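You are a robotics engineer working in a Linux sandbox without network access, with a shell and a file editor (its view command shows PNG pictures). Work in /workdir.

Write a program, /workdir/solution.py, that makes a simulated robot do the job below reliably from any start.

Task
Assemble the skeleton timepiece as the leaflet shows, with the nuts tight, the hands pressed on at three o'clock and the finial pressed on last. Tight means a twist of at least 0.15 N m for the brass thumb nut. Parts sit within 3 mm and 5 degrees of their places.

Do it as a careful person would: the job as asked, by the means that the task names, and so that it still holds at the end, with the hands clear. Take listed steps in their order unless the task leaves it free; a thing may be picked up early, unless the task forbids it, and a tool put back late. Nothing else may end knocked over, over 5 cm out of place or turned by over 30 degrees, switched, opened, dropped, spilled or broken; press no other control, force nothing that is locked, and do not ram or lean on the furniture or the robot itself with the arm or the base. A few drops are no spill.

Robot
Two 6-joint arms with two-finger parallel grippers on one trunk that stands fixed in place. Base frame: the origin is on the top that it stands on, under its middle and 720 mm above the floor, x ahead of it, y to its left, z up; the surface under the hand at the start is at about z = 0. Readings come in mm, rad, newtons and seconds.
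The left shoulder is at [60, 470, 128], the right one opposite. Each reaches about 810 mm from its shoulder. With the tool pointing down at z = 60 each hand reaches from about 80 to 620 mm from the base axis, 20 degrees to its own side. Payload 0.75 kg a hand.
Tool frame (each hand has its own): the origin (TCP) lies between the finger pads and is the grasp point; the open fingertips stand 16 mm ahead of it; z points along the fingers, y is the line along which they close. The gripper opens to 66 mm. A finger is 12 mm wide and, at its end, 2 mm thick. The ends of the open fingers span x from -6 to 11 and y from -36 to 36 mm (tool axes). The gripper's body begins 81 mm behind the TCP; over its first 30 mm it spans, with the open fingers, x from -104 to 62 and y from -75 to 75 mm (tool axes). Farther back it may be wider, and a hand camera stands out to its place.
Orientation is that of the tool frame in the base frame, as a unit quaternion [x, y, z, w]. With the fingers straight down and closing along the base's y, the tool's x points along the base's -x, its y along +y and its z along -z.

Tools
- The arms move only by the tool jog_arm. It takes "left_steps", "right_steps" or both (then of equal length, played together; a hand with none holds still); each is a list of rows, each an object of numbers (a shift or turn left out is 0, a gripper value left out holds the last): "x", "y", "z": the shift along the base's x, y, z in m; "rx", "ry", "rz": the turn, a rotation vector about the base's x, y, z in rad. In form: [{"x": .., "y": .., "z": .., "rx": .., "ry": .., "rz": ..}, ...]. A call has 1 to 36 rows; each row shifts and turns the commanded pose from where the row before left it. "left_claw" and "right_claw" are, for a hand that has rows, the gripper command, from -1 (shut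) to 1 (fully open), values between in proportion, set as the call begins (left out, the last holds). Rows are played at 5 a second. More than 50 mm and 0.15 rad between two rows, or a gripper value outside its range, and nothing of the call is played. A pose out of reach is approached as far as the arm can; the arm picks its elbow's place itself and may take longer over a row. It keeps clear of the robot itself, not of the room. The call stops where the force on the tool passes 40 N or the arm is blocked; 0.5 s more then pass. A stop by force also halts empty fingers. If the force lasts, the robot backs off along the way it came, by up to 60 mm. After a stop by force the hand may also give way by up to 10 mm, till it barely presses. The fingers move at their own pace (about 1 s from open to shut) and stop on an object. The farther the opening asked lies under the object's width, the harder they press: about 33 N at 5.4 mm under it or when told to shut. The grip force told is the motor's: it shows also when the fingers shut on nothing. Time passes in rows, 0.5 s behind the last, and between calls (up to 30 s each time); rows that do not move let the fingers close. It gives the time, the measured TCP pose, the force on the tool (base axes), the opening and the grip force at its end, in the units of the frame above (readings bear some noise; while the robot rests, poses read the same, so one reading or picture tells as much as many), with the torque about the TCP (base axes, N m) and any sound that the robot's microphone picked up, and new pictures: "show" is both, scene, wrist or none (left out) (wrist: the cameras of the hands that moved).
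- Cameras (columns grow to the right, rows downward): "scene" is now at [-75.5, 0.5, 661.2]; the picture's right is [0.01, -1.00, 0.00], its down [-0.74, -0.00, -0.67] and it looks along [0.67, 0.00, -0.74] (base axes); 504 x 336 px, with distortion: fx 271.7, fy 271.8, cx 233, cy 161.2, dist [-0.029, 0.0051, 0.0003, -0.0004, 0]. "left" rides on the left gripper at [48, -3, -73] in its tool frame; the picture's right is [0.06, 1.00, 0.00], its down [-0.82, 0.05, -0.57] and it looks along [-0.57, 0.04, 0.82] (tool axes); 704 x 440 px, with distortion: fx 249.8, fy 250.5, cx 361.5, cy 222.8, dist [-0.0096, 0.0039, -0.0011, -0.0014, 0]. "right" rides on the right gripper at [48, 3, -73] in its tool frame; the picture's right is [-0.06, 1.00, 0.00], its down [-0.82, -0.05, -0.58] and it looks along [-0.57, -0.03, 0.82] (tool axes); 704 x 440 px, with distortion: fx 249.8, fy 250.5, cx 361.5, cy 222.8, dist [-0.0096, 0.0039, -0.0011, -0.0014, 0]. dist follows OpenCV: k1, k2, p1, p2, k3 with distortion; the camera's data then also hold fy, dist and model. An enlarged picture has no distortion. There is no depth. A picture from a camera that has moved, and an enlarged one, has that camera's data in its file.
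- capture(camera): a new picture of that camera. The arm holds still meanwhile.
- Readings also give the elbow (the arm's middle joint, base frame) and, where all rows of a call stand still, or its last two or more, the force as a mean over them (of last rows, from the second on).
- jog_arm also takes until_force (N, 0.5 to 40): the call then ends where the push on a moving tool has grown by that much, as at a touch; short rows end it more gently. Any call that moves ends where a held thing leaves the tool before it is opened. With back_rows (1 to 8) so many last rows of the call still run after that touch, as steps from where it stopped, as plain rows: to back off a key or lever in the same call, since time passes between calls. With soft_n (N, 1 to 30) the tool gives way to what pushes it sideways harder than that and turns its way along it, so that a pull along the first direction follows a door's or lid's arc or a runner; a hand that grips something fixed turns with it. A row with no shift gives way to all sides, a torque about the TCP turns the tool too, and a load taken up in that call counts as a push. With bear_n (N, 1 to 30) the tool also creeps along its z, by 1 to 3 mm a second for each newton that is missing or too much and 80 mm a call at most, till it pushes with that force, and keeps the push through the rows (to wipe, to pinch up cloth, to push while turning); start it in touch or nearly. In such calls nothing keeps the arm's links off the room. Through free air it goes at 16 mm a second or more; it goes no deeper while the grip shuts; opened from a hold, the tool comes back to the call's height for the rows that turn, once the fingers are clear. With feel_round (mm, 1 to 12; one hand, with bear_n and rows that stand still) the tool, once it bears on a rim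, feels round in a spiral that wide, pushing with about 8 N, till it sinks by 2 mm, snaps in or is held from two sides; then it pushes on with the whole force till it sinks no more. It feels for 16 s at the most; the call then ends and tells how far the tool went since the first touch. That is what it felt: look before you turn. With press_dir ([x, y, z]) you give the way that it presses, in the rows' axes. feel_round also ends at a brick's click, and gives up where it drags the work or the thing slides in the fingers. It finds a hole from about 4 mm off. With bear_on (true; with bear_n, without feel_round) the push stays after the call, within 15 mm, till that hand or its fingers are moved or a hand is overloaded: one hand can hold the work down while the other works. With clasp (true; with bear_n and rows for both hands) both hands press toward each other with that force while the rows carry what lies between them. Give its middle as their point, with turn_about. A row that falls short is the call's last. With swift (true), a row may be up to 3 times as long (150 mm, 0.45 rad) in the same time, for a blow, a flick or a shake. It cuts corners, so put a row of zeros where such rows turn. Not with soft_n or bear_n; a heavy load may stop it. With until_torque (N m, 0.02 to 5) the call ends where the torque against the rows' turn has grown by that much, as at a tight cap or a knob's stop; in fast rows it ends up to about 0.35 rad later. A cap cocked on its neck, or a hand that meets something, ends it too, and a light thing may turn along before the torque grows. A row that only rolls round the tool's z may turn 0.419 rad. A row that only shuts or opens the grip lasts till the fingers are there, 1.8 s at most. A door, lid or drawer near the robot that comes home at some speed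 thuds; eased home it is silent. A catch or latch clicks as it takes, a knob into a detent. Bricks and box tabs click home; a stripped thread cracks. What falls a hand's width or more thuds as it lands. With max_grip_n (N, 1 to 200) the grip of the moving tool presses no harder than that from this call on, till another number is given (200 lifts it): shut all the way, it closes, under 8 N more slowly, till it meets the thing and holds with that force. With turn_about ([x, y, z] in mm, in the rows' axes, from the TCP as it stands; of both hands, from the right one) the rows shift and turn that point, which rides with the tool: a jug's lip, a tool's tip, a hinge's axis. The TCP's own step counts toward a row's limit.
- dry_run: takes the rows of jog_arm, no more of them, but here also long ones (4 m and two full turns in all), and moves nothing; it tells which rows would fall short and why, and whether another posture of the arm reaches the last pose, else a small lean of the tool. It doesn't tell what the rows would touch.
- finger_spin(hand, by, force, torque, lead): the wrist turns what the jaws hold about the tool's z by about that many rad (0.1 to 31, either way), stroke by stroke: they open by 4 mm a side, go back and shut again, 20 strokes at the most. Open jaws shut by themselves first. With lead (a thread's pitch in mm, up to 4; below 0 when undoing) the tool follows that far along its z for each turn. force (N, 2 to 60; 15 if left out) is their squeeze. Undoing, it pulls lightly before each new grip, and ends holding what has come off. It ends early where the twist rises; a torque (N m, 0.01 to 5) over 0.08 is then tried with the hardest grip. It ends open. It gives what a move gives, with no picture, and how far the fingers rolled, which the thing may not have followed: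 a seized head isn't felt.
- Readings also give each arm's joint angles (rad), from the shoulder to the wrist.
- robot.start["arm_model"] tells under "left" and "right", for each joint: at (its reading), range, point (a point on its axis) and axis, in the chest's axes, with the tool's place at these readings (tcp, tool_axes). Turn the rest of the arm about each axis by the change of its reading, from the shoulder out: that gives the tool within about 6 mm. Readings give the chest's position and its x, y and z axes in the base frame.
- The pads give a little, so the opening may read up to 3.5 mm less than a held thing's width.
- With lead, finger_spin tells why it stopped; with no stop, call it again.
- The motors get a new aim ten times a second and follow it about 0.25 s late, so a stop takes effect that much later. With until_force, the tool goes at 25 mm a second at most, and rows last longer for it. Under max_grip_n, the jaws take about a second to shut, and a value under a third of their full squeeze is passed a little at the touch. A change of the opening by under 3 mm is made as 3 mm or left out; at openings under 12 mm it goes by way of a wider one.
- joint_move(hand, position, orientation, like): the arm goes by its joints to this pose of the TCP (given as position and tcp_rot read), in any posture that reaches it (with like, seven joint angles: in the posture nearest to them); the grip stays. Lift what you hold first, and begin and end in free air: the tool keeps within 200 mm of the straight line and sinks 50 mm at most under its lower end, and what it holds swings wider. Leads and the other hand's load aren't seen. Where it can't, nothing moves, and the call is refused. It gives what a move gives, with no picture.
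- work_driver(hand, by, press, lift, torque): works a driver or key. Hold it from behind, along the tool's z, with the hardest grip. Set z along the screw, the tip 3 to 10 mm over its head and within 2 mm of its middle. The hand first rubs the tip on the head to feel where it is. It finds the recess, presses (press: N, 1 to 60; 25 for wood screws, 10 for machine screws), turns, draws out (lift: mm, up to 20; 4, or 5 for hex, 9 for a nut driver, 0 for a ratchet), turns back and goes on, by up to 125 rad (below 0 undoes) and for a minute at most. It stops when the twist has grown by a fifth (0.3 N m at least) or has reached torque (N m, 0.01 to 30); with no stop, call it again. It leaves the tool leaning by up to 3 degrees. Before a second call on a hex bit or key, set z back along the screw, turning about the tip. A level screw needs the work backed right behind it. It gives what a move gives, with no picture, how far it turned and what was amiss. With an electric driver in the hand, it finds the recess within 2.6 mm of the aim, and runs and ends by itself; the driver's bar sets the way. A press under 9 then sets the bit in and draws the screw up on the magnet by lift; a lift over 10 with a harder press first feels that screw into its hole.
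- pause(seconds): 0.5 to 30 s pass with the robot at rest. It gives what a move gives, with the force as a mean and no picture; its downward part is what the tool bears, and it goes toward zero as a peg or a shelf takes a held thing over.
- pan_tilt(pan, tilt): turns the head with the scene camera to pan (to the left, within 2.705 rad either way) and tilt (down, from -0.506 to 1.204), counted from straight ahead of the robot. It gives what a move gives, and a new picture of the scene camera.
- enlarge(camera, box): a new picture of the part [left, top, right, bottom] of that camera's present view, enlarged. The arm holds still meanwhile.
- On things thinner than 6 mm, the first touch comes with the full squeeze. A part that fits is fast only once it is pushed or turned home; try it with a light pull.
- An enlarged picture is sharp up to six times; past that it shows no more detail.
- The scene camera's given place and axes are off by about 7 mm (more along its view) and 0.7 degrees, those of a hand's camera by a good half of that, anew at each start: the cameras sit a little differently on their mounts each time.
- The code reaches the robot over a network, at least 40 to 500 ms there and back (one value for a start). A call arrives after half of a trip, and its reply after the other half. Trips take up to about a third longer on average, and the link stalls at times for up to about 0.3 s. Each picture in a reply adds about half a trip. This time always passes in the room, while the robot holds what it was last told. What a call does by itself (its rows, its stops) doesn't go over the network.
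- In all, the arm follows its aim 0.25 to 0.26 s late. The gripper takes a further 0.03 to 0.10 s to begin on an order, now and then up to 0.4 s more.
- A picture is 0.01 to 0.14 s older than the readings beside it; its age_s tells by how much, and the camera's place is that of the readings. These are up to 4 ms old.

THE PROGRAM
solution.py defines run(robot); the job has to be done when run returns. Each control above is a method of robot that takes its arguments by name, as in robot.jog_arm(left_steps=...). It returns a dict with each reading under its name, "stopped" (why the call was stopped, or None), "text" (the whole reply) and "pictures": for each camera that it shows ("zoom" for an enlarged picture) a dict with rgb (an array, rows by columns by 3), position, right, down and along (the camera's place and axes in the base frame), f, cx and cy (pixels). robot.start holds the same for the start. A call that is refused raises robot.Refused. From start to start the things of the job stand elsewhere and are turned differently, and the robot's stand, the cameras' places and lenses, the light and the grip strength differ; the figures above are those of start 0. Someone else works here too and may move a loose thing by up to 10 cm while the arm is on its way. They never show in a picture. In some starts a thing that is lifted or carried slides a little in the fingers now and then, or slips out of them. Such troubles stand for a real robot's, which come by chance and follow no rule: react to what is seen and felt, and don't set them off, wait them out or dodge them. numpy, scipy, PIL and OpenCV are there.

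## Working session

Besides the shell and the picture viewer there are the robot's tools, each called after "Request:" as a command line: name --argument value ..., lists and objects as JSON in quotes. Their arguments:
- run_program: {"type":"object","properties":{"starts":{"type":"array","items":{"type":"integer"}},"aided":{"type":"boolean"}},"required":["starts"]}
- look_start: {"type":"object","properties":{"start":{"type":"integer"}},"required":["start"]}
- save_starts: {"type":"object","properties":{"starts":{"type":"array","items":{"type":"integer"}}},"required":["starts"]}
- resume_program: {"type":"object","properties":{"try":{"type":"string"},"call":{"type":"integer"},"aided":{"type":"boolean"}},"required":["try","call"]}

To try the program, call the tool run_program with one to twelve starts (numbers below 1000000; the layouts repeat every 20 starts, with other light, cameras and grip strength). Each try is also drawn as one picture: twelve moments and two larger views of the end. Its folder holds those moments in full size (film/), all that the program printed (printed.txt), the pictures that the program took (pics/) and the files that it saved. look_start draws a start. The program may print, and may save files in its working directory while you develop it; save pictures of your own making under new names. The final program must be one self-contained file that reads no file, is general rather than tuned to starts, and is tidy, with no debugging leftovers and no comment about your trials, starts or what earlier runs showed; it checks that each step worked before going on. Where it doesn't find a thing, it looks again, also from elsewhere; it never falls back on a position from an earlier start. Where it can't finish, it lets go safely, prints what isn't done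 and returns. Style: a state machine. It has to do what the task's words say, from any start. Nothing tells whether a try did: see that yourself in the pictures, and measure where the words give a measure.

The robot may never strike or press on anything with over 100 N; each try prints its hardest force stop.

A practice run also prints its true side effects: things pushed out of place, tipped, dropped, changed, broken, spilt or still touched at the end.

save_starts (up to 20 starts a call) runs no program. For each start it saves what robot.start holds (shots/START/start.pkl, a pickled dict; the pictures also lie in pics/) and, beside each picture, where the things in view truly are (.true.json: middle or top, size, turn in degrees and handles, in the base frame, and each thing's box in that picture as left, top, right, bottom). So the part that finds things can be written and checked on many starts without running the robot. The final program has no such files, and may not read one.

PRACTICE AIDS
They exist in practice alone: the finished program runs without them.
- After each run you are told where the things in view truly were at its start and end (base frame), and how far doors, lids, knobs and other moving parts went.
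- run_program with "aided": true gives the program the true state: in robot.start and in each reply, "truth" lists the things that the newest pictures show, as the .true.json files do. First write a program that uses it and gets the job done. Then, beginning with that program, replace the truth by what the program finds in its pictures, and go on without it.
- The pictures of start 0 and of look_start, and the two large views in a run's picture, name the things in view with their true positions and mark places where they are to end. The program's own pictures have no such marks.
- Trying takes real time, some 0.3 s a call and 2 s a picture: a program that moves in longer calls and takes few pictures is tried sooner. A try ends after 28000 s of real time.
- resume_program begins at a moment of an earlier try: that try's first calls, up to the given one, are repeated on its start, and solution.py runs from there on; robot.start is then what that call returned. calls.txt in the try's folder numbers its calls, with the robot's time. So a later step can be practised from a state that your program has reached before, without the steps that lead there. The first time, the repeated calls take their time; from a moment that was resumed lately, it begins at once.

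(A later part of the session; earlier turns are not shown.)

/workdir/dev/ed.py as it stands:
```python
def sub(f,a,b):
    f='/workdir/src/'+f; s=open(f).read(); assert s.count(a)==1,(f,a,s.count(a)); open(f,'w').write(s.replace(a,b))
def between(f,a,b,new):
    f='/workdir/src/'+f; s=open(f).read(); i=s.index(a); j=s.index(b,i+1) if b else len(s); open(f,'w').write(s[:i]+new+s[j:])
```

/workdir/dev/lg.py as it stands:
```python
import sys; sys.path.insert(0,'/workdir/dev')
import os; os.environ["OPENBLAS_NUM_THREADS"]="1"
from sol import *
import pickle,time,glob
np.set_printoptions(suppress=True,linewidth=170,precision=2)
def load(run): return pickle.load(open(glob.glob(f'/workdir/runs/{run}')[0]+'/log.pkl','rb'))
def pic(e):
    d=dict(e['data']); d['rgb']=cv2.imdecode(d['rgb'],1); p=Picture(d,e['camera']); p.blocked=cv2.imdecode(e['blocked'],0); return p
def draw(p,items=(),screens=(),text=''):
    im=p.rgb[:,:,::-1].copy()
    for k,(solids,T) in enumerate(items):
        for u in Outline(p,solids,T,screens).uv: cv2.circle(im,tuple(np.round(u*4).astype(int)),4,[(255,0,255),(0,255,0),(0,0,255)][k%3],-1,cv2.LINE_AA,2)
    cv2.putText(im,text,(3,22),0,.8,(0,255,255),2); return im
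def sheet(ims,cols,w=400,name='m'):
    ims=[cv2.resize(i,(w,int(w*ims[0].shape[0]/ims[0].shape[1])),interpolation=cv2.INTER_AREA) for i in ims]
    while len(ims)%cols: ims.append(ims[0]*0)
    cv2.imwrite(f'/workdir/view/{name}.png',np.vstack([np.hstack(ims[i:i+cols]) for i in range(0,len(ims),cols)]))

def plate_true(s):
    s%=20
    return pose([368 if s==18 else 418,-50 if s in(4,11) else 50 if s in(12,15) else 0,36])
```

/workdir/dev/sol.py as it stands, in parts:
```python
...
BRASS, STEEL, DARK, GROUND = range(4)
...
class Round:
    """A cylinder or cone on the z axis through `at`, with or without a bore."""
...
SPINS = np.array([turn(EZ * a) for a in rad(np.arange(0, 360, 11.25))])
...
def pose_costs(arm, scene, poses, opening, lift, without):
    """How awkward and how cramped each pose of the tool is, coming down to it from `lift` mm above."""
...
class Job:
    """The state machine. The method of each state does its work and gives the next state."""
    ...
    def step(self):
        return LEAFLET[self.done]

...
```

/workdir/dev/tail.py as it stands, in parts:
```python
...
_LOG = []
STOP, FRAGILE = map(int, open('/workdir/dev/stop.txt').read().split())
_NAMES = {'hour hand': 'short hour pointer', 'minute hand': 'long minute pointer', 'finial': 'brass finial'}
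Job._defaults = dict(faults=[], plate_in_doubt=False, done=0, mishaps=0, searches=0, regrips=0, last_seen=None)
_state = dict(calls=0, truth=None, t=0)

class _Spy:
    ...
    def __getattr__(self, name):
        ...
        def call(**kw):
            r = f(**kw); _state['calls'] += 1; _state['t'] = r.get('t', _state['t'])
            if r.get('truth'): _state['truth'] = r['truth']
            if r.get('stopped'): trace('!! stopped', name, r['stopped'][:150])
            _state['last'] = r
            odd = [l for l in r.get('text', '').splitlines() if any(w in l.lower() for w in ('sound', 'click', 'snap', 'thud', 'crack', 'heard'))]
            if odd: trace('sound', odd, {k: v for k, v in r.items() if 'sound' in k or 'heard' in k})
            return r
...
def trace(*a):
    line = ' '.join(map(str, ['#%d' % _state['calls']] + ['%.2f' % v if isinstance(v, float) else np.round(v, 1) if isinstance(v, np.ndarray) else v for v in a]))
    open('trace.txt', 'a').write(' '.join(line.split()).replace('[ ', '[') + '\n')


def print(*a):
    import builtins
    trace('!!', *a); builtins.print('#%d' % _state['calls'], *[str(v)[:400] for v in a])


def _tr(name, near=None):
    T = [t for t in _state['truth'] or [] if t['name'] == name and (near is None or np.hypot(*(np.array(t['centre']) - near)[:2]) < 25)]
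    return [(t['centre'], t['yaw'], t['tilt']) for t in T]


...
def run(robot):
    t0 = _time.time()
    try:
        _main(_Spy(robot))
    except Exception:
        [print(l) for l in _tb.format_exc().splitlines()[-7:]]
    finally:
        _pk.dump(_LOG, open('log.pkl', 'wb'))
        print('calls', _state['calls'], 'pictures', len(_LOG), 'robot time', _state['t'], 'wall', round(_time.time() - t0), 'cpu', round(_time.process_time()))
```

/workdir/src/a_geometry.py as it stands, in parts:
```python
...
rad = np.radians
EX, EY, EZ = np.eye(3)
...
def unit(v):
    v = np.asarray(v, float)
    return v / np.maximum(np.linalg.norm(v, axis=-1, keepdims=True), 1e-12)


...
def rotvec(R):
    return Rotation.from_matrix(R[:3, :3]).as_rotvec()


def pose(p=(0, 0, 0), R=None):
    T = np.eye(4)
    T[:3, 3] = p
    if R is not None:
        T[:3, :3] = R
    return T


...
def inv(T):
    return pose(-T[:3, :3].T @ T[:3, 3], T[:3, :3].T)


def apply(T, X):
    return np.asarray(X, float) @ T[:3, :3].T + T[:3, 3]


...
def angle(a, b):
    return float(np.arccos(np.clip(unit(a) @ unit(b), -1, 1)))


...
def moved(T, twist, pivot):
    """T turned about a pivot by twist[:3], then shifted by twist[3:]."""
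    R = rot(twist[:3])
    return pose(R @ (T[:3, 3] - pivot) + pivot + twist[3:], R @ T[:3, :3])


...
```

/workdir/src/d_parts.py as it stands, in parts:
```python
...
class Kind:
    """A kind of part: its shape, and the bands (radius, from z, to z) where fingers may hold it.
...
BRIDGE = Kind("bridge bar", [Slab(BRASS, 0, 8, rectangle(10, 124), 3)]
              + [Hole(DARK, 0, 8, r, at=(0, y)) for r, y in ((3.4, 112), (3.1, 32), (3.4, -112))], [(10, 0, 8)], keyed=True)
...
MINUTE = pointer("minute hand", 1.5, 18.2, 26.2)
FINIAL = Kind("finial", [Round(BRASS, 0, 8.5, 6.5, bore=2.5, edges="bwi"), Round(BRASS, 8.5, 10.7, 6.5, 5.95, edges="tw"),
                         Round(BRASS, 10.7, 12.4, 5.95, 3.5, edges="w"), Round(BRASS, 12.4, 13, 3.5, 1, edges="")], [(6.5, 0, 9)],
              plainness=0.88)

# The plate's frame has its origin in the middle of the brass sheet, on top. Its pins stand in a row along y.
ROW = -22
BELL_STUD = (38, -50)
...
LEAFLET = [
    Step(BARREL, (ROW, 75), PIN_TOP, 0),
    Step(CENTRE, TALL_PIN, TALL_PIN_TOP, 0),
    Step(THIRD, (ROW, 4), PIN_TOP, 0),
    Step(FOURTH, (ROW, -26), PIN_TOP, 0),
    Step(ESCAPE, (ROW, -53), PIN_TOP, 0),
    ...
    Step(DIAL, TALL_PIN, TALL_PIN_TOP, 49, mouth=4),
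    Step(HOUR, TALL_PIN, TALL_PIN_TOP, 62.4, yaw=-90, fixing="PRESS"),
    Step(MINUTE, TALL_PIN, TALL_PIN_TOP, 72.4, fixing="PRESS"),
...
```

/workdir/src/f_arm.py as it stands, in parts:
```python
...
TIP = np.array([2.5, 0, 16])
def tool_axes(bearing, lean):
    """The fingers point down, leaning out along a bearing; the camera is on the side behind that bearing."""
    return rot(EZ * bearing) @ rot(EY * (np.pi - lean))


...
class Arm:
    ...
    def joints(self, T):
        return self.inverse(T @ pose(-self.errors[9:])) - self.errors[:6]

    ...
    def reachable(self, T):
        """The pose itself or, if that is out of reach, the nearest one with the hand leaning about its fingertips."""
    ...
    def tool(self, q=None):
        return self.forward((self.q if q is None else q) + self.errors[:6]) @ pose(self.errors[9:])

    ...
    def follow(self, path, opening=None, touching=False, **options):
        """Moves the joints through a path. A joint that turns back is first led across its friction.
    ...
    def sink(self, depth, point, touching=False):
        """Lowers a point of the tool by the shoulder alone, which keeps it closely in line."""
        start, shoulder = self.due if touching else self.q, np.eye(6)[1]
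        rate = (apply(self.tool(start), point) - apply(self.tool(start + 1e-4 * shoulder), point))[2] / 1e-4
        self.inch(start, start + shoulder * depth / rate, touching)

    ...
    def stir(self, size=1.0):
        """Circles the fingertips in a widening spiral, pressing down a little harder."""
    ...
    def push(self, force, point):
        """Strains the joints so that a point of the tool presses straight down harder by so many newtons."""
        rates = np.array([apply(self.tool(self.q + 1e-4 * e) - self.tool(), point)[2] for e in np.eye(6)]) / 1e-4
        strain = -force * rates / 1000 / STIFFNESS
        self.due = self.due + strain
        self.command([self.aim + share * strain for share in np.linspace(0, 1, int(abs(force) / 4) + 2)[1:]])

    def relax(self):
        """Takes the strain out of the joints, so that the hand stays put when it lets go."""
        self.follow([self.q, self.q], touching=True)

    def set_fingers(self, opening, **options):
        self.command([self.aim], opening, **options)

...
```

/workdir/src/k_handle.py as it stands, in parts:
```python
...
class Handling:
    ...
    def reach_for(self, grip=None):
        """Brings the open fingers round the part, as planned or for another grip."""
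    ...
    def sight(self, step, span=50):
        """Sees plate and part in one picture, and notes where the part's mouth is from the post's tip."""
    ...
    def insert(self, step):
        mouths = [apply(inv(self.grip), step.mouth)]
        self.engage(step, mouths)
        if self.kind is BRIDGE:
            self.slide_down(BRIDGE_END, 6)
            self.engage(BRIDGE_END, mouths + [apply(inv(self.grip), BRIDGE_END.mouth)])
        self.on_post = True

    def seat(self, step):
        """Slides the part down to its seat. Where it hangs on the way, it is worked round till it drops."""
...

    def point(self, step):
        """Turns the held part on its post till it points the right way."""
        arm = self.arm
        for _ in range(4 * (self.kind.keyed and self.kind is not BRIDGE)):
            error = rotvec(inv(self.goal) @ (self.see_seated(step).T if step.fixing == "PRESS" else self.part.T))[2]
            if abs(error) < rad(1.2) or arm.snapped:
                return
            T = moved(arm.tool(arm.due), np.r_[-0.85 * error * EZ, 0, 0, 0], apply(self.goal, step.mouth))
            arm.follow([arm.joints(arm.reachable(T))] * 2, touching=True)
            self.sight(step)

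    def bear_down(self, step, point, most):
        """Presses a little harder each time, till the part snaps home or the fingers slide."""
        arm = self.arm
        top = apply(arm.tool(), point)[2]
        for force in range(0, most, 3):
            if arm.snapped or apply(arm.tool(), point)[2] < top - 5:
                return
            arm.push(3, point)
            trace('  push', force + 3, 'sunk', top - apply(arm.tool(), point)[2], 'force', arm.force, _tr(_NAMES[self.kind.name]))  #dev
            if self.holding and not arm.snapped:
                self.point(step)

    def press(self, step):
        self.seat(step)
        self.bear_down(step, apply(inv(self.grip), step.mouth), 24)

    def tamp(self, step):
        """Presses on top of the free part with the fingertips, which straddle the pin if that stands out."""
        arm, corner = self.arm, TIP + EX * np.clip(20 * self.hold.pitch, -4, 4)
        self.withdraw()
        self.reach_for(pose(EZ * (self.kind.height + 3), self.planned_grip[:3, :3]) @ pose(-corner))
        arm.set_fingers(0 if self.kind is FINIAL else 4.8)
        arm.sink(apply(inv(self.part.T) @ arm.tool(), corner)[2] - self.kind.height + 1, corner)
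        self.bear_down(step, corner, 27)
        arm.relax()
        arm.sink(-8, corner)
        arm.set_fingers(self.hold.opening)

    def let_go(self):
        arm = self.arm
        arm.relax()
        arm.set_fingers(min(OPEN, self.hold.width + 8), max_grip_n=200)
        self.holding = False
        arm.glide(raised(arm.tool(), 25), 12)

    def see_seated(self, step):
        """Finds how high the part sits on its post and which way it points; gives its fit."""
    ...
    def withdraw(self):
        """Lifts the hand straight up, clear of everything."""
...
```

```bash
cd /workdir/dev; cat ed.py; cat build.py; cat t27.py | head -50; cat ../runs/036_start3/trace.txt | grep -v " plate " | tail -25 | cut -c1-200
```

```text
def sub(f,a,b):
    f='/workdir/src/'+f; s=open(f).read(); assert s.count(a)==1,(f,a,s.count(a)); open(f,'w').write(s.replace(a,b))
def between(f,a,b,new):
    f='/workdir/src/'+f; s=open(f).read(); i=s.index(a); j=s.index(b,i+1) if b else len(s); open(f,'w').write(s[:i]+new+s[j:])
"""build.py            -> dev/sol.py only
build.py dev [exp.py] -> solution.py with dev tail (and an experiment)
build.py final        -> clean solution.py"""
import glob,sys
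src=''.join(open(f).read() for f in sorted(glob.glob('/workdir/src/*.py')))
open('/workdir/dev/sol.py','w').write(src)
if len(sys.argv)>1:
    if sys.argv[1]=='dev': src+=open('/workdir/dev/tail.py').read()+''.join(open(f).read() for f in sys.argv[2:])
    else: src=''.join(l for l in src.splitlines(True) if not l.rstrip().endswith('#dev'))
    open('/workdir/solution.py','w').write(src)
from lg import *
L=[e for e in load('037_start3') if e['tag']=='see_seated' and e['call']>178]
L2=[e for e in load('035_start3')+load('036_start3') if e['tag']=='find_part' and e['call'] in (704,706,126,128)]
def model(r,r2,z2,z1=8.5): return [Round(BRASS,0,z1,r,bore=2.5,edges='bwi'),Round(BRASS,z1,z2,r,r2,edges='tw'),Round(BRASS,z2,12.4,r2,3.5,edges='w'),Round(BRASS,12.4,13,3.5,1,edges='')]
for r,r2,z2 in [(6.5,5.95,10.7),(6.55,6.0,10.8),(6.6,6.05,10.85),(6.5,6.05,10.7),(6.5,6.0,11),(6.6,6.05,11),(6.5,6.1,11),(6.65,6.1,11)]:
    M=model(r,r2,z2); out=[]; o2=[]
    for e in L+L2:
        p=pic(e); m=dict(e['marks']); T=m['finial']
        f=seek_edges(p,M,[pose(unit(T[:3,3]-p.eye)*d)@T for d in (-1,0,1,2)],FINIAL.centre,stiffness([.02,.02,.1],[4,4,4]),1,(),4)
        if 'plate' in m: out.append(np.r_[f.support,apply(inv(m['plate']),f.T[:3,3])-[-22,38,83]])
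        else: o2.append([f.support,f.T[2,3]])
    print(r,r2,z2,np.mean(out,0),np.mean(o2,0))
#126 find 0.90 [489.2 -322.1 12.1] [0.1 -1. 0.5] 0.13
#128 find 0.82 [489.3 -322.1 11.9] [0. 0. -0.2] 0.16
#132 shut 11.90 13.00 [1.3 0.3 -0.4] [-1.4 0.7 0.1]
#137 offset [6. -2.2 20.5] tilt [-0.6 0.4 -0.7] [12.5 18.6 4.3]
#139 offset [-2.2 0.8 5.9] tilt [0.3 -0.3 0.1] [12.6 18.6 3.5]
#141 offset [-4.2 2. 4.2] tilt [0.7 -0.2 1.1] [-7.7 -11.6 -2.9]
#143 offset [-3.4 3.1 0.8] tilt [0.4 0.3 1. ] [-1.6 -1.9 7. ]
#143 blocked; bias [-0.5 -0.7 0.8]
#145 offset [-4.2 2.1 5.9] tilt [0.5 0.4 1. ] [0.6 0.9 -4.8]
#147 offset [0.7 0.6 7.1] tilt [-0.2 -0.3 -0.3] [1.4 2.1 -1.9]
#149 held 0.63 pad [-0. 0. 0.1] turn [-0.1 -0. 0. ] opening 11.90
#149 offset [-0.2 -0.2 6.8] tilt [-0. 0. -0.8] [-1.9 -4.1 -3.5]
#151 held 0.74 pad [0.4 -0.1 -1. ] turn [-0.3 8.1 0.3] opening 11.90
#151 offset [-0.3 -0.9 -4.4] tilt [-3.3 8.6 -0.9] [-6.9 -11.1 -0.6]
#153 offset [-0. 0. -5.4] tilt [-0. 0. 0.1] [8.5 13.3 1.6]
#154 push 3 sunk 0.34 force [5.8 9.3 1.7] []
#155 push 6 sunk 0.57 force [3.9 6.1 0.4] []
#156 push 9 sunk 0.56 force [4.7 8.9 0.9] []
#157 push 12 sunk 0.52 force [7.7 11.7 6.4] []
#158 push 15 sunk 0.56 force [10.7 18.6 10.8] []
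#159 push 18 sunk 2.10 force [2.4 1.9 8.1] []
#160 push 21 sunk 4.37 force [3.3 4.8 11.3] []
#161 !! stopped jog_arm stopped in row 1 (right hand): the held thing left the tool; the commanded pose is now the measured one
#161 !! step 1, press: stopped in row 1 (right hand): the held thing left the tool; the commanded pose is now the measured one
#161 !! calls 161 pictures 12 robot time 197.80 wall 135 cpu 8
```

```bash
cd /workdir; cat src/c_picture.py | sed -n 60,200p
```

```text
        """Leaves out the part of the picture that a convex body covers."""
        hull = cv2.convexHull(np.clip(self.project(corners), -2e4, 2e4).astype(np.int32))
        cv2.fillConvexPoly(self.blocked, hull, 1)

    def sample(self, image, uv):
        uv = uv.astype(np.float32)
        return cv2.remap(image, uv[..., 0], uv[..., 1], cv2.INTER_LINEAR, borderMode=cv2.BORDER_REPLICATE)

    def slope(self, step):
        """Edge directions (as doubled angles, saturating with contrast) at 1 / step of the size."""
        if step not in self.slopes:
            small = cv2.GaussianBlur(self.tone, (0, 0), 0.6 * step)[::step, ::step]
            gx, gy = (cv2.Sobel(small, cv2.CV_32F, i, 1 - i, scale=0.125) for i in (1, 0))
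            c, s = (gx * gx - gy * gy).sum(2), 2 * (gx * gy).sum(2)
            power = np.hypot(c, s) + 1e-6
            gain = (self.blocked[::step, ::step] == 0) / (np.sqrt(power) * (np.sqrt(power) + 5))
            self.slopes[step] = np.dstack([c * gain, s * gain]).astype(np.float32)
        return self.slopes[step]

    def nearest_edges(self, uv, normals, reach):
        """For each point, the offset along its normal to the likeliest edge, and that edge's strength."""
        k = np.arange(-reach - 1.5, reach + 1.51, 0.5)
        line = uv[:, None] + k[None, :, None] * normals[:, None]
        side = 1.2 * normals[:, None, ::-1] * [-1, 1]
        before, middle, after = (self.sample(self.tone, line + o * side) for o in (-1, 0, 1))
        profile = (before + middle + after) / 3
        g = np.linalg.norm(profile[:, 2:] - profile[:, :-2], axis=2)
        askew = np.linalg.norm(after - before, axis=2)[:, 2:-2] / 2.4
        k, inner = k[2:-2], g[:, 1:-1]
        peak = (inner >= g[:, :-2]) & (inner >= g[:, 2:]) & (askew < 0.8 * inner)
        merit = np.where(peak, inner / (inner + 12) * np.exp(-0.5 * (k / (0.7 * reach)) ** 2), 0)
        i, j = np.arange(len(uv)), merit.argmax(1)
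        a, b, c = g[i, j], g[i, j + 1], g[i, j + 2]
        offset = k[j] + np.clip(0.25 * (a - c) / np.minimum(a - 2 * b + c, -1e-6), -0.3, 0.3)
        return offset, np.where(merit[i, j] > 0, b, 0)


class Outline:
    """The edges that a shape at pose T should show in one picture."""

    def __init__(self, picture, solids, T, screens=()):
        X, tangents, firm = visible_edges(solids, T, picture.eye)
        X, tangents = apply(T, X), tangents @ T[:3, :3].T
        uv = picture.project(X)
        seen = picture.shows(uv)
        for other, where in screens:
            seen[seen] = ~hidden(other, where, X[seen], picture.eye, 0.8)
        self.X, self.uv, self.firm = X[seen], uv[seen], firm[seen]
        along = unit(picture.project(self.X + 0.05 * tangents[seen]) - self.uv)
        self.normals = along[:, ::-1] * [-1, 1]
        self.picture = picture

    def best_shift(self, reach, step):
        """The shift in pixels, within reach, that lays the outline on edges, and how well it does."""
        if len(self.uv) < 8:
            return np.zeros(2), -1.0
        field = self.picture.slope(step)
        n = int(np.ceil(reach / step))
        field = cv2.copyMakeBorder(field, n + 1, n + 1, n + 1, n + 1, cv2.BORDER_CONSTANT)
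        doubled = np.c_[self.normals[:, 0] ** 2 - self.normals[:, 1] ** 2, 2 * self.normals.prod(1)].astype(np.float32)
        total = np.zeros((2 * n + 1, 2 * n + 1), np.float32)
        for (u, v), d in zip(np.round(self.uv / step).astype(int) + 1, doubled):
            total += field[v:v + 2 * n + 1, u:u + 2 * n + 1] @ d
        v, u = np.unravel_index(total.argmax(), total.shape)
        return (np.array([u, v]) - n) * float(step), float(total[v, u]) / (len(self.uv) + 10)

    def measure(self, reach, pivot):
        """Offsets to the picture's edges (pixels), their weights, and their rates under a twist."""
        picture = self.picture
        if len(self.uv) == 0:
            return np.zeros(0), np.zeros(0), np.zeros((0, 6))
        offset, strength = picture.nearest_edges(self.uv, self.normals, reach)
        weight = np.where(strength > 2.5, strength / (strength + 6), 0)
        rate = np.stack([((picture.project(self.X + 0.01 * e) - self.uv) * self.normals).sum(1) * 100
                         for e in (EX, EY, EZ)], 1)
        return offset, weight, np.c_[cross(self.X - pivot, rate), rate]


class Fit:
    """A shape's pose as fitted to edges, the share of its outline that met one, and its information matrix."""

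    def __init__(self, T, support, information, pivot, count):
        self.T, self.support, self.information, self.pivot, self.count = T, support, information, pivot, count


def stiffness(turns, shifts, axes=np.eye(3)):
    """The information matrix of a prior with these deviations about and along the given axes."""
    frame = np.kron(np.eye(2), axes)
    return frame @ np.diag(1 / np.r_[np.ones(3) * turns, np.ones(3) * shifts] ** 2) @ frame.T


def fit_edges(pictures, solids, T, centre, prior, reaches, screens=(), expected=None):
    """Refines the pose T of a shape so that its edges lie on those in the pictures.

    `centre` is the point of the shape that it turns about, `prior` holds it near the
    pose `expected`, and `reaches` lists how far edges are sought in each round (pixels).
    """
    expected = T if expected is None else expected
    for reach in reaches:
        pivot = apply(T, centre)
        outlines = [Outline(picture, solids, T, screens) for picture in pictures]
        offset, weight, J = (np.concatenate(m) for m in zip(*[outline.measure(reach, pivot) for outline in outlines]))
        error = np.r_[rotvec(T[:3, :3] @ expected[:3, :3].T), pivot - apply(expected, centre)]
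        twist = np.zeros(6)
        for spread in (max(reach / 2, 0.8), max(reach / 4, 0.6), max(reach / 6, 0.5)):
            w = weight / (1 + ((J @ twist - offset) / spread) ** 2) ** 2 / (1 + spread ** 2)
            information = J.T @ (J * w[:, None])
            twist = np.linalg.solve(information + prior, J.T @ (w * offset) - prior @ error)
        T = moved(T, twist, pivot)
    met = (weight > 0) * np.exp(-0.5 * (J @ twist - offset) ** 2)
    due = np.where(np.concatenate([outline.firm for outline in outlines]), 1, 0.35)
    return Fit(T, float(met @ due / (due @ due + 5)), information, apply(T, centre), len(offset))


def seek_edges(picture, solids, guesses, centre, prior, reach, screens=(), keep=3, expected=None, enough=0.7):
    """Slides each guessed pose across the view by up to `reach` mm, and refines the best few.

    A fit with less than `enough` support is tried again a little nearer and farther.
    """
    scale = picture.scale(apply(guesses[0], centre))
    step = int(np.clip(round(0.35 * scale), 1, 4))
    ranked = []
    for T in guesses:
        shift, merit = Outline(picture, solids, T, screens).best_shift(reach * scale, step)
        point = apply(T, centre)
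        ray = picture.rays(picture.project(point) + shift)[0]
        ranked.append((merit, pose(picture.eye + ray * np.linalg.norm(point - picture.eye) - point) @ T))
    ranked.sort(key=lambda item: -item[0])
    reaches = (2 + 1.5 * step, 2 + step, 3, 2, 2)
    fits = [fit_edges([picture], solids, T, centre, prior, reaches, screens, expected) for _, T in ranked[:keep]]
    best = max(fits, key=lambda fit: fit.support)
    if best.support >= enough:
        return best
    guesses = [pose((best.pivot - picture.eye) * share) @ best.T for share in (-0.036, -0.024, -0.012, 0.012, 0.024, 0.036)]
    other = seek_edges(picture, solids, guesses, centre, prior, 1.5, screens, 3, expected, 0)
    return other if other.support > best.support + 0.05 else best
```

```bash
cd /workdir/dev; cat > /tmp/e1.py <<'EOF'
import sys; sys.path.insert(0,'/workdir/dev')
from ed import *
between('d_parts.py','FINIAL = Kind(','\n# The plate','''FINIAL = Kind("finial", [Round(BRASS, 0, 8.5, 6.55, bore=2.5, edges="bwi"), Round(BRASS, 8.5, 11, 6.55, 6.02, edges="tw"),
                         Round(BRASS, 11, 12.4, 6.02, 3.5, edges="w"), Round(BRASS, 12.4, 13, 3.5, 1, edges="")], [(6.5, 0, 9)],
              plainness=0.88)
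''')
sub('d_parts.py','62.4, yaw','63, yaw'); sub('d_parts.py','72.4,','73,'); sub('d_parts.py','82.4,','83,')
between('k_handle.py','    def point(self','    def let_go','''    def point(self, step):
        """Turns the held part on its post till it points the right way and, if it is to be pressed on, stands straight."""
        arm, pressed, keyed = self.arm, step.fixing == "PRESS", self.kind.keyed and self.kind is not BRIDGE
        for _ in range(4):
            error = rotvec(self.part.T @ inv(self.goal)) * [pressed, pressed, keyed]
            if pressed and keyed:
                error[2] = rotvec(self.see_seated(step).T @ inv(self.goal))[2]
            error[np.abs(error) < rad([2.5, 2.5, 1.2])] = 0
            if arm.snapped or not error.any():
                return
            T = moved(arm.tool(arm.due), np.r_[-0.85 * error, 0, 0, 0], apply(self.goal, step.mouth))
            arm.follow([arm.joints(arm.reachable(T))] * 2, touching=True)
            self.sight(step)

    def bear_down(self, step, point):
        """Presses a little harder each time, till the part snaps home, the fingers slide or the arm can do no more.

        The finial cocks easily, so it is worked round under the load.
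        """
        arm = self.arm
        top = apply(arm.tool(), point)[2]
        with suppress(Mishap):
            for force in range(3, 45, 3):
                arm.push(3, point)
                trace('  push', force, 'sunk', top - apply(arm.tool(), point)[2], 'load', arm.load(), arm.force, _tr(_NAMES[self.kind.name]))  #dev
                if self.kind is FINIAL and arm.load() > 7 and not arm.snapped:
                    arm.stir(0.6)
                    trace('  stirred', 'sunk', top - apply(arm.tool(), point)[2], 'load', arm.load(), arm.force, _tr(_NAMES[self.kind.name]))  #dev
                if arm.snapped or apply(arm.tool(), point)[2] < top - 6 or arm.load() > 23:
                    return
                if self.holding:
                    self.sight(step)
                    self.point(step)

    def press(self, step):
        self.seat(step)
        self.bear_down(step, apply(inv(self.grip), step.mouth))

    def tamp(self, step):
        """Presses on top of the free part with the fingertips, which straddle the pin if that stands out."""
        arm = self.arm
        self.withdraw()
        leans = rad([0, 10, 20, 30])
        grips = np.array([pose(EZ * (self.kind.height + 3), tool_axes(0, lean)) @ pose(-TIP - EX * min(20 * lean, 4)) for lean in leans])
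        grips = (SPINS[:, None] @ grips).reshape(-1, 4, 4)
        costs = pose_costs(arm, self.scene, self.goal @ grips, self.hold.opening, 40, self.part) + 20 * np.tile(leans, len(SPINS))
        costs += 4 * np.linalg.norm(grips[:, :3, 0] - self.planned_grip[:3, 0], axis=1)
        self.reach_for(grips[costs.argmin()])
        corner = apply(inv(self.grip), EZ * (self.kind.height + 3))
        arm.set_fingers(0 if self.kind is FINIAL else 4.8)
        arm.sink(apply(inv(self.part.T) @ arm.tool(), corner)[2] - self.kind.height + 1, corner)
        trace('tamp', np.degrees(angle(self.grip[:3, 2], -EZ)), apply(inv(self.part.T) @ arm.tool(), corner), _tr(_NAMES[self.kind.name]))  #dev
        self.bear_down(step, corner)
        arm.relax()
        arm.sink(-8, corner)
        arm.set_fingers(self.hold.opening)

''')
sub('f_arm.py','''    def relax(self):''','''    def load(self):
        """How hard the tool bears down. The elbow's friction shows as a force that is mostly level, and is taken out."""
        return self.force[2] - 0.3 * self.force[:2] @ unit((self.tool()[:3, 3] - self.shoulder)[:2])

    def relax(self):''')
EOF
python /tmp/e1.py; cat > e_hands.py <<'EOF'

LEAFLET[:] = LEAFLET[15:]
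EOF
cd ..; grep -n "def unit" -A3 src/a_geometry.py; grep -n "push\|stir" runs/035_start3/trace.txt | head -3; python - <<'EOF'
import numpy as np
# sign check of the radial term, right arm at the tall pin
r=np.array([336,508.]);r/=np.linalg.norm(r)
for f in ([6.2,9.2,11.5],[-3.3,-4.5,6.2],[-0.3,1,10],[11.8,17.8,32.3],[-1,-2.3,21.8]): print(f[2]-0.3*np.dot(f[:2],r))
EOF
```

```text
22:def unit(v):
23-    v = np.asarray(v, float)
24-    return v / np.maximum(np.linalg.norm(v, axis=-1, keepdims=True), 1e-12)
25-
31:#549 stir
52:#603 stir
59:#614 push 3 sunk 3.00 force [-1.8 -1.9 3.7] [([396.0, 32.0, 105.0], -90.0, 1)]
8.1718815298703
7.872137192516622
9.799430227173097
25.89319462398309
22.54100482868564
```

```bash
cd /workdir/dev; python - <<'EOF'
s=open('tail.py').read()
s=s.replace("STOP, FRAGILE = map(int","STOP, FRAGILE, _MINUTES = map(int")
s=s.replace("_state = dict(calls=0, truth=None, t=0)","_state = dict(calls=0, truth=None, t=0, wall=_time.time())")
s=s.replace("            r = f(**kw); _state","            if _time.time() - _state['wall'] > 60 * _MINUTES: raise TimeoutError('dev time limit')\n            r = f(**kw); _state")
s=s.replace("    t0 = _time.time()\n","    t0 = _state['wall'] = _time.time()\n")
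s=s.replace("    except Exception:\n","    except TimeoutError:\n        print('time limit')\n    except Exception:\n")
open('tail.py','w').write(s)
EOF
cat > e_hands.py <<'EOF'

def _experiment(robot):
    job = Job(robot); job.done = 15; job.run()
EOF
echo "99 99 40" > stop.txt; cd ..; python dev/build.py dev dev/e_hands.py; python -c "import solution"
```

```text
(no output)
```

Request:
run_program --starts '[1,7,9,11,13,15,17,18]' --aided true

```text
start 1: the program ran to its end; ended at 724 s after 510 calls; force stops 0; side effects: none; picture: runs/038_start1/film.png
truly, at the start (base frame, mm): mainspring barrel middle [540.0, 387.0, 30.0], turned 137.0 degrees; center wheel middle [380.0, 398.0, 22.0], turned 32.0 degrees; third wheel middle [410.0, 284.0, 32.0], turned -179.0 degrees; fourth wheel middle [479.0, 180.0, 32.0], turned -100.0 degrees; escape wheel middle [346.0, 265.0, 32.0], turned 38.0 degrees; pallet anchor middle [331.0, 197.0, 32.0], turned -90.0 degrees; brass pillar middle [306.0, 335.0, 33.0], turned -90.0 degrees; brass pillar middle [252.0, 167.0, 33.0], turned 29.0 degrees; bridge bar middle [281.0, 0.0, 24.0], turned -90.0 degrees; clock face middle [422.0, -353.0, 19.0], turned -101.0 degrees; bell stem middle [514.0, -77.0, 35.0], turned 4.0 degrees; steel bell middle [481.0, -270.0, 20.0], turned -90.0 degrees; brass thumb nut middle [271.0, -180.0, 17.0], turned 70.0 degrees; brass thumb nut middle [331.0, -242.0, 17.0], turned 33.0 degrees; brass thumb nut middle [316.0, -330.0, 17.0], turned -90.0 degrees; short hour pointer middle [406.0, -195.0, 15.0], turned -90.0 degrees
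truly, at the end (base frame, mm): mainspring barrel middle [540.0, 387.0, 30.0], turned 138.0 degrees; center wheel middle [380.0, 398.0, 22.0], turned 32.0 degrees; third wheel middle [410.0, 284.0, 32.0], turned -179.0 degrees; fourth wheel middle [479.0, 180.0, 32.0], turned -100.0 degrees; escape wheel middle [346.0, 265.0, 32.0], turned 38.0 degrees; pallet anchor middle [331.0, 197.0, 32.0], turned -90.0 degrees; brass pillar middle [306.0, 335.0, 33.0], turned -90.0 degrees; brass pillar middle [252.0, 167.0, 33.0], turned 29.0 degrees; bridge bar middle [281.0, 0.0, 24.0], turned -90.0 degrees; clock face middle [422.0, -353.0, 19.0], turned -101.0 degrees; bell stem middle [514.0, -77.0, 35.0], turned 4.0 degrees; steel bell middle [481.0, -270.0, 20.0], turned -90.0 degrees; brass thumb nut middle [271.0, -180.0, 17.0], turned 70.0 degrees; brass thumb nut middle [331.0, -242.0, 17.0], turned 33.0 degrees; brass thumb nut middle [316.0, -330.0, 17.0], turned -90.0 degrees; short hour pointer middle [396.0, 32.0, 104.0], turned -90.0 degrees
truly, parts that move: flatbed scanner scan key slides from 0 (shut) to 3 (open) mm: -0 at the start, -0 to -0 on the way, -0 at the end
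#243 step 18, pick: the fingers were stopped on their way down
#256 step 18, pick: the fingers were stopped on their way down
#369 step 18, pick: the fingers were stopped on their way down
#382 step 18, pick: the fingers were stopped on their way down
#503 step 18, pick: it is not where it was
#510 not done: finial
#510 calls 510 pictures 228 robot time 723.9 wall 1465 cpu 204

start 7: the program ran to its end; ended at 956 s after 554 calls; force stops 0; side effects: none; picture: runs/038_start7/film.png
truly, at the start (base frame, mm): mainspring barrel middle [493.0, 383.0, 32.0], turned -44.0 degrees; center wheel middle [386.0, 335.0, 32.0], turned -90.0 degrees; third wheel middle [476.0, 250.0, 32.0], turned -90.0 degrees; fourth wheel middle [389.0, 172.0, 32.0], turned 75.0 degrees; escape wheel middle [227.0, 1.0, 32.0], turned 27.0 degrees; pallet anchor middle [331.0, 197.0, 32.0], turned -90.0 degrees; brass pillar middle [328.0, 331.0, 33.0], turned 8.0 degrees; brass pillar middle [280.0, 162.0, 33.0], turned 60.0 degrees; bridge bar middle [281.0, 0.0, 24.0], turned -90.0 degrees; clock face middle [391.0, -239.0, 18.0], turned -69.0 degrees; bell stem middle [473.0, -219.0, 35.0], turned -22.0 degrees; steel bell middle [481.0, -270.0, 20.0], turned -90.0 degrees; brass thumb nut middle [232.0, -145.0, 17.0], turned 130.0 degrees; brass thumb nut middle [326.0, -260.0, 17.0], turned -90.0 degrees; brass thumb nut middle [316.0, -330.0, 17.0], turned -90.0 degrees; short hour pointer middle [499.0, -176.0, 15.0], turned 91.0 degrees
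truly, at the end (base frame, mm): mainspring barrel middle [492.0, 382.0, 32.0], turned -44.0 degrees; center wheel middle [385.0, 334.0, 32.0], turned -90.0 degrees; third wheel middle [475.0, 249.0, 32.0], turned -90.0 degrees; fourth wheel middle [388.0, 171.0, 32.0], turned 75.0 degrees; escape wheel middle [226.0, 0.0, 32.0], turned 27.0 degrees; pallet anchor middle [330.0, 196.0, 32.0], turned -90.0 degrees; brass pillar middle [327.0, 330.0, 33.0], turned 8.0 degrees; brass pillar middle [279.0, 161.0, 33.0], turned 60.0 degrees; bridge bar middle [280.0, -1.0, 24.0], turned -90.0 degrees; clock face middle [390.0, -240.0, 18.0], turned -69.0 degrees; bell stem middle [472.0, -220.0, 35.0], turned -22.0 degrees; steel bell middle [480.0, -271.0, 20.0], turned -90.0 degrees; brass thumb nut middle [231.0, -146.0, 17.0], turned 130.0 degrees; brass thumb nut middle [325.0, -261.0, 17.0], turned -90.0 degrees; brass thumb nut middle [315.0, -331.0, 17.0], turned -90.0 degrees; short hour pointer middle [395.0, 32.0, 104.0], turned -90.0 degrees
#279 step 17, pick: the fingers were stopped on their way down
#554 not done: the minute hand may be loose or point aside
#554 calls 554 pictures 186 robot time 955.6 wall 2322 cpu 206

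start 9: the program ran to its end; ended at 440 s after 416 calls; force stops 0; side effects: none; picture: runs/038_start9/film.png
truly, at the start (base frame, mm): mainspring barrel middle [459.0, 387.0, 32.0], turned 35.0 degrees; center wheel middle [370.0, 318.0, 32.0], turned 5.0 degrees; third wheel middle [452.0, 260.0, 32.0], turned -48.0 degrees; fourth wheel middle [411.0, 190.0, 32.0], turned -90.0 degrees; escape wheel middle [203.0, 160.0, 32.0], turned -130.0 degrees; pallet anchor middle [356.0, 216.0, 32.0], turned -107.0 degrees; brass pillar middle [319.0, 378.0, 33.0], turned -122.0 degrees; brass pillar middle [320.0, 123.0, 33.0], turned -9.0 degrees; bridge bar middle [281.0, 0.0, 24.0], turned -90.0 degrees; clock face middle [375.0, -313.0, 20.0], turned -1.0 degrees; bell stem middle [439.0, -193.0, 35.0], turned 145.0 degrees; steel bell middle [439.0, -402.0, 17.0], turned 9.0 degrees; brass thumb nut middle [326.0, -190.0, 17.0], turned -90.0 degrees; brass thumb nut middle [326.0, -260.0, 17.0], turned -90.0 degrees; brass thumb nut middle [316.0, -330.0, 17.0], turned -90.0 degrees; short hour pointer middle [336.0, -157.0, 15.0], turned -172.0 degrees
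truly, at the end (base frame, mm): mainspring barrel middle [459.0, 387.0, 32.0], turned 35.0 degrees; center wheel middle [370.0, 318.0, 32.0], turned 5.0 degrees; third wheel middle [452.0, 260.0, 32.0], turned -48.0 degrees; fourth wheel middle [411.0, 190.0, 32.0], turned -90.0 degrees; pallet anchor middle [356.0, 215.0, 32.0], turned -107.0 degrees; brass pillar middle [320.0, 123.0, 33.0], turned -9.0 degrees; bridge bar middle [281.0, 0.0, 24.0], turned -90.0 degrees; clock face middle [374.0, -313.0, 20.0], turned -1.0 degrees; bell stem middle [439.0, -193.0, 35.0], turned 145.0 degrees; steel bell middle [439.0, -402.0, 17.0], turned 10.0 degrees; brass thumb nut middle [326.0, -190.0, 17.0], turned -90.0 degrees; brass thumb nut middle [326.0, -260.0, 17.0], turned -90.0 degrees; brass thumb nut middle [316.0, -330.0, 17.0], turned -90.0 degrees; short hour pointer middle [396.0, 32.0, 104.0], turned -89.0 degrees; long minute pointer middle [405.0, 37.0, 114.0], turned -91.0 degrees; brass finial middle [395.0, 37.0, 126.0], turned -32.0 degrees
#236 step 17, tamp: the fingers were stopped on their way down
#416 not done: the minute hand may be loose or point aside
#416 calls 416 pictures 147 robot time 440.3 wall 1222 cpu 84

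start 11: the program ran to its end; ended at 420 s after 295 calls; force stops 0; side effects: none; picture: runs/038_start11/film.png
truly, at the start (base frame, mm): mainspring barrel middle [393.0, 257.0, 33.0], turned -133.0 degrees; center wheel middle [362.0, 350.0, 22.0], turned -142.0 degrees; third wheel middle [511.0, 325.0, 32.0], turned -1.0 degrees; fourth wheel middle [489.0, 131.0, 32.0], turned -47.0 degrees; pallet anchor middle [360.0, 157.0, 32.0], turned 69.0 degrees; brass pillar middle [248.0, 365.0, 8.0], turned -172.0 degrees; bridge bar middle [281.0, -50.0, 24.0], turned -90.0 degrees; clock face middle [388.0, -278.0, 17.0], turned -105.0 degrees; bell stem middle [519.0, -261.0, 35.0], turned 37.0 degrees; steel bell middle [481.0, -320.0, 20.0], turned -90.0 degrees; brass thumb nut middle [309.0, -225.0, 17.0], turned -8.0 degrees; brass thumb nut middle [328.0, -333.0, 17.0], turned 3.0 degrees; brass thumb nut middle [316.0, -380.0, 17.0], turned -90.0 degrees; short hour pointer middle [461.0, -229.0, 15.0], turned -39.0 degrees; long minute pointer middle [492.0, -376.0, 15.0], turned -176.0 degrees; brass finial middle [523.0, -427.0, 17.0], turned 103.0 degrees
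truly, at the end (base frame, mm): mainspring barrel middle [393.0, 257.0, 33.0], turned -133.0 degrees; center wheel middle [362.0, 350.0, 22.0], turned -142.0 degrees; third wheel middle [511.0, 325.0, 32.0], turned -1.0 degrees; fourth wheel middle [489.0, 131.0, 32.0], turned -47.0 degrees; escape wheel middle [203.0, -6.0, 32.0], turned -134.0 degrees; pallet anchor middle [360.0, 157.0, 32.0], turned 69.0 degrees; brass pillar middle [248.0, 365.0, 8.0], turned -172.0 degrees; brass pillar middle [247.0, 124.0, 33.0], turned -106.0 degrees; bridge bar middle [281.0, -50.0, 24.0], turned -90.0 degrees; clock face middle [388.0, -278.0, 17.0], turned -105.0 degrees; bell stem middle [519.0, -261.0, 35.0], turned 37.0 degrees; steel bell middle [481.0, -320.0, 20.0], turned -90.0 degrees; brass thumb nut middle [309.0, -225.0, 17.0], turned -8.0 degrees; brass thumb nut middle [328.0, -333.0, 17.0], turned 3.0 degrees; brass thumb nut middle [316.0, -380.0, 17.0], turned -90.0 degrees; short hour pointer middle [396.0, -17.0, 104.0], turned -91.0 degrees
#295 calls 295 pictures 123 robot time 420.2 wall 972 cpu 102

start 13: the program ran to its end; ended at 460 s after 330 calls; force stops 0; side effects: none; picture: runs/038_start13/film.png
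truly, at the start (base frame, mm): mainspring barrel middle [543.0, 368.0, 29.0], turned 54.0 degrees; center wheel middle [377.0, 408.0, 20.0], turned 168.0 degrees; third wheel middle [492.0, 266.0, 32.0], turned -67.0 degrees; fourth wheel middle [411.0, 190.0, 32.0], turned -90.0 degrees; escape wheel middle [366.0, 255.0, 32.0], turned -90.0 degrees; pallet anchor middle [340.0, 202.0, 32.0], turned 54.0 degrees; brass pillar middle [330.0, 318.0, 33.0], turned 133.0 degrees; bridge bar middle [281.0, 0.0, 24.0], turned -90.0 degrees; clock face middle [418.0, -400.0, 12.0], turned 128.0 degrees; bell stem middle [373.0, -187.0, 35.0], turned -152.0 degrees; steel bell middle [501.0, -389.0, 20.0], turned -1.0 degrees; brass thumb nut middle [241.0, -175.0, 17.0], turned -134.0 degrees; brass thumb nut middle [326.0, -260.0, 17.0], turned -90.0 degrees; brass thumb nut middle [316.0, -330.0, 17.0], turned -90.0 degrees; short hour pointer middle [416.0, -175.0, 15.0], turned -152.0 degrees; timepiece back plate middle [418.0, 0.0, 68.0], turned -90.0 degrees
truly, at the end (base frame, mm): mainspring barrel middle [542.0, 367.0, 29.0], turned 54.0 degrees; center wheel middle [377.0, 408.0, 20.0], turned 168.0 degrees; third wheel middle [492.0, 265.0, 32.0], turned -67.0 degrees; fourth wheel middle [411.0, 189.0, 32.0], turned -90.0 degrees; escape wheel middle [366.0, 254.0, 32.0], turned -90.0 degrees; pallet anchor middle [340.0, 202.0, 32.0], turned 54.0 degrees; bridge bar middle [281.0, -1.0, 24.0], turned -90.0 degrees; clock face middle [417.0, -401.0, 12.0], turned 128.0 degrees; bell stem middle [373.0, -188.0, 35.0], turned -152.0 degrees; steel bell middle [501.0, -390.0, 20.0], turned -1.0 degrees; brass thumb nut middle [241.0, -176.0, 17.0],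 turned -134.0 degrees; brass thumb nut middle [326.0, -261.0, 17.0], turned -90.0 degrees; brass thumb nut middle [316.0, -331.0, 17.0], turned -90.0 degrees; short hour pointer middle [395.0, 32.0, 104.0], turned -90.0 degrees; long minute pointer middle [405.0, 37.0, 114.0], turned -91.0 degrees; brass finial middle [395.0, 38.0, 126.0], turned 34.0 degrees
#310 step 18, check: stopped in row 1 (right hand): the held thing left the tool; the commanded pose is now the measured one
#330 calls 330 pictures 148 robot time 459.5 wall 1185 cpu 102

start 15: the program ran to its end; ended at 388 s after 293 calls; force stops 0; side effects: none; picture: runs/038_start15/film.png
truly, at the start (base frame, mm): mainspring barrel middle [472.0, 426.0, 32.0], turned -34.0 degrees; center wheel middle [414.0, 274.0, 32.0], turned 1.0 degrees; third wheel middle [540.0, 342.0, 22.0], turned 113.0 degrees; fourth wheel middle [496.0, 233.0, 32.0], turned 55.0 degrees; pallet anchor middle [333.0, 225.0, 32.0], turned -159.0 degrees; brass pillar middle [322.0, 384.0, 33.0], turned -95.0 degrees; brass pillar middle [233.0, 163.0, 33.0], turned 164.0 degrees; bridge bar middle [281.0, 50.0, 24.0], turned -90.0 degrees; clock face middle [421.0, -341.0, 13.0], turned 173.0 degrees; bell stem middle [330.0, -146.0, 35.0], turned 137.0 degrees; steel bell middle [481.0, -220.0, 20.0], turned -90.0 degrees; brass thumb nut middle [289.0, -136.0, 17.0], turned -7.0 degrees; brass thumb nut middle [326.0, -210.0, 17.0], turned -90.0 degrees; brass thumb nut middle [313.0, -348.0, 10.0], turned 44.0 degrees; short hour pointer middle [397.0, -114.0, 15.0], turned -176.0 degrees; long minute pointer middle [366.0, -175.0, 15.0], turned -2.0 degrees
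truly, at the end (base frame, mm): mainspring barrel middle [472.0, 426.0, 32.0], turned -34.0 degrees; center wheel middle [414.0, 274.0, 32.0], turned 1.0 degrees; third wheel middle [540.0, 342.0, 22.0], turned 113.0 degrees; fourth wheel middle [496.0, 233.0, 32.0], turned 55.0 degrees; escape wheel middle [190.0, 172.0, 22.0], turned -86.0 degrees; brass pillar middle [322.0, 384.0, 33.0], turned -95.0 degrees; brass pillar middle [233.0, 163.0, 33.0], turned 164.0 degrees; bridge bar middle [281.0, 50.0, 24.0], turned -90.0 degrees; clock face middle [421.0, -341.0, 13.0], turned 173.0 degrees; bell stem middle [330.0, -146.0, 35.0], turned 137.0 degrees; steel bell middle [481.0, -220.0, 20.0], turned -90.0 degrees; brass thumb nut middle [289.0, -136.0, 17.0], turned -7.0 degrees; brass thumb nut middle [326.0, -210.0, 17.0], turned -90.0 degrees; brass thumb nut middle [313.0, -348.0, 10.0], turned 44.0 degrees; short hour pointer middle [395.0, 83.0, 104.0], turned -90.0 degrees; long minute pointer middle [405.0, 88.0, 114.0], turned -90.0 degrees
#293 calls 293 pictures 121 robot time 388.4 wall 884 cpu 125

start 17: the program ran to its end; ended at 480 s after 317 calls; force stops 0; side effects: none; picture: runs/038_start17/film.png
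truly, at the start (base frame, mm): mainspring barrel middle [529.0, 327.0, 32.0], turned 92.0 degrees; center wheel middle [379.0, 426.0, 20.0], turned 128.0 degrees; third wheel middle [360.0, 317.0, 32.0], turned -103.0 degrees; fourth wheel middle [426.0, 175.0, 32.0], turned 16.0 degrees; escape wheel middle [228.0, 96.0, 32.0], turned -72.0 degrees; pallet anchor middle [495.0, 210.0, 32.0], turned -116.0 degrees; brass pillar middle [313.0, 422.0, 8.0], turned 179.0 degrees; brass pillar middle [187.0, -19.0, 23.0], turned -41.0 degrees; bridge bar middle [281.0, 0.0, 24.0], turned -90.0 degrees; clock face middle [350.0, -316.0, 17.0], turned 85.0 degrees; bell stem middle [396.0, -209.0, 35.0], turned -149.0 degrees; steel bell middle [483.0, -257.0, 20.0], turned -79.0 degrees; brass thumb nut middle [250.0, -177.0, 17.0], turned 64.0 degrees; brass thumb nut middle [326.0, -260.0, 17.0], turned -90.0 degrees; brass thumb nut middle [327.0, -379.0, 17.0], turned -147.0 degrees; short hour pointer middle [352.0, -192.0, 15.0], turned 140.0 degrees
truly, at the end (base frame, mm): mainspring barrel middle [529.0, 327.0, 32.0], turned 92.0 degrees; center wheel middle [379.0, 426.0, 20.0], turned 128.0 degrees; third wheel middle [360.0, 317.0, 32.0], turned -103.0 degrees; fourth wheel middle [426.0, 175.0, 32.0], turned 16.0 degrees; escape wheel middle [228.0, 96.0, 32.0], turned -72.0 degrees; pallet anchor middle [495.0, 210.0, 32.0], turned -116.0 degrees; brass pillar middle [313.0, 422.0, 8.0], turned 179.0 degrees; brass pillar middle [187.0, -19.0, 23.0], turned -41.0 degrees; bridge bar middle [281.0, 0.0, 24.0], turned -90.0 degrees; clock face middle [350.0, -316.0, 17.0], turned 85.0 degrees; bell stem middle [396.0, -209.0, 35.0], turned -149.0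 degrees; steel bell middle [483.0, -257.0, 20.0], turned -79.0 degrees; brass thumb nut middle [250.0, -177.0, 17.0], turned 64.0 degrees; brass thumb nut middle [326.0, -260.0, 17.0], turned -90.0 degrees; brass thumb nut middle [327.0, -379.0, 17.0], turned -147.0 degrees; short hour pointer middle [396.0, 33.0, 104.0], turned -90.0 degrees
#257 step 18, pick: it is not where it was
#317 calls 317 pictures 131 robot time 479.9 wall 1190 cpu 222

start 18: the program ran to its end; ended at 373 s after 306 calls; force stops 0; side effects: none; picture: runs/038_start18/film.png
truly, at the start (base frame, mm): mainspring barrel middle [471.0, 382.0, 32.0], turned 7.0 degrees; center wheel middle [318.0, 366.0, 32.0], turned -29.0 degrees; third wheel middle [426.0, 250.0, 32.0], turned -90.0 degrees; fourth wheel middle [393.0, 177.0, 32.0], turned 170.0 degrees; escape wheel middle [296.0, 293.0, 32.0], turned -86.0 degrees; pallet anchor middle [281.0, 197.0, 32.0], turned -90.0 degrees; bridge bar middle [231.0, 0.0, 24.0], turned -90.0 degrees; clock face middle [424.0, -234.0, 17.0], turned 150.0 degrees; bell stem middle [335.0, -217.0, 35.0], turned 88.0 degrees; steel bell middle [305.0, -403.0, 17.0], turned 82.0 degrees; brass thumb nut middle [276.0, -260.0, 17.0], turned -90.0 degrees; brass thumb nut middle [278.0, -302.0, 17.0], turned 100.0 degrees; short hour pointer middle [372.0, -197.0, 15.0], turned -60.0 degrees; long minute pointer middle [399.0, -388.0, 15.0], turned 177.0 degrees; brass finial middle [400.0, -348.0, 17.0], turned -177.0 degrees; timepiece back plate middle [368.0, 0.0, 68.0], turned -90.0 degrees
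truly, at the end (base frame, mm): mainspring barrel middle [471.0, 382.0, 32.0], turned 7.0 degrees; center wheel middle [318.0, 366.0, 32.0], turned -29.0 degrees; third wheel middle [426.0, 250.0, 32.0], turned -90.0 degrees; fourth wheel middle [393.0, 177.0, 32.0], turned 170.0 degrees; escape wheel middle [296.0, 293.0, 32.0], turned -86.0 degrees; pallet anchor middle [281.0, 197.0, 32.0], turned -90.0 degrees; brass pillar middle [174.0, 380.0, 33.0], turned -87.0 degrees; brass pillar middle [153.0, 126.0, 33.0], turned -160.0 degrees; bridge bar middle [231.0, 0.0, 24.0], turned -90.0 degrees; clock face middle [424.0, -234.0, 17.0], turned 150.0 degrees; bell stem middle [335.0, -217.0, 35.0], turned 88.0 degrees; steel bell middle [305.0, -403.0, 17.0], turned 82.0 degrees; brass thumb nut middle [172.0, -185.0, 17.0], turned -64.0 degrees; brass thumb nut middle [276.0, -260.0, 17.0], turned -90.0 degrees; brass thumb nut middle [278.0, -302.0, 17.0], turned 100.0 degrees; short hour pointer middle [345.0, 32.0, 104.0], turned -90.0 degrees
#306 calls 306 pictures 127 robot time 373.0 wall 935 cpu 90
```

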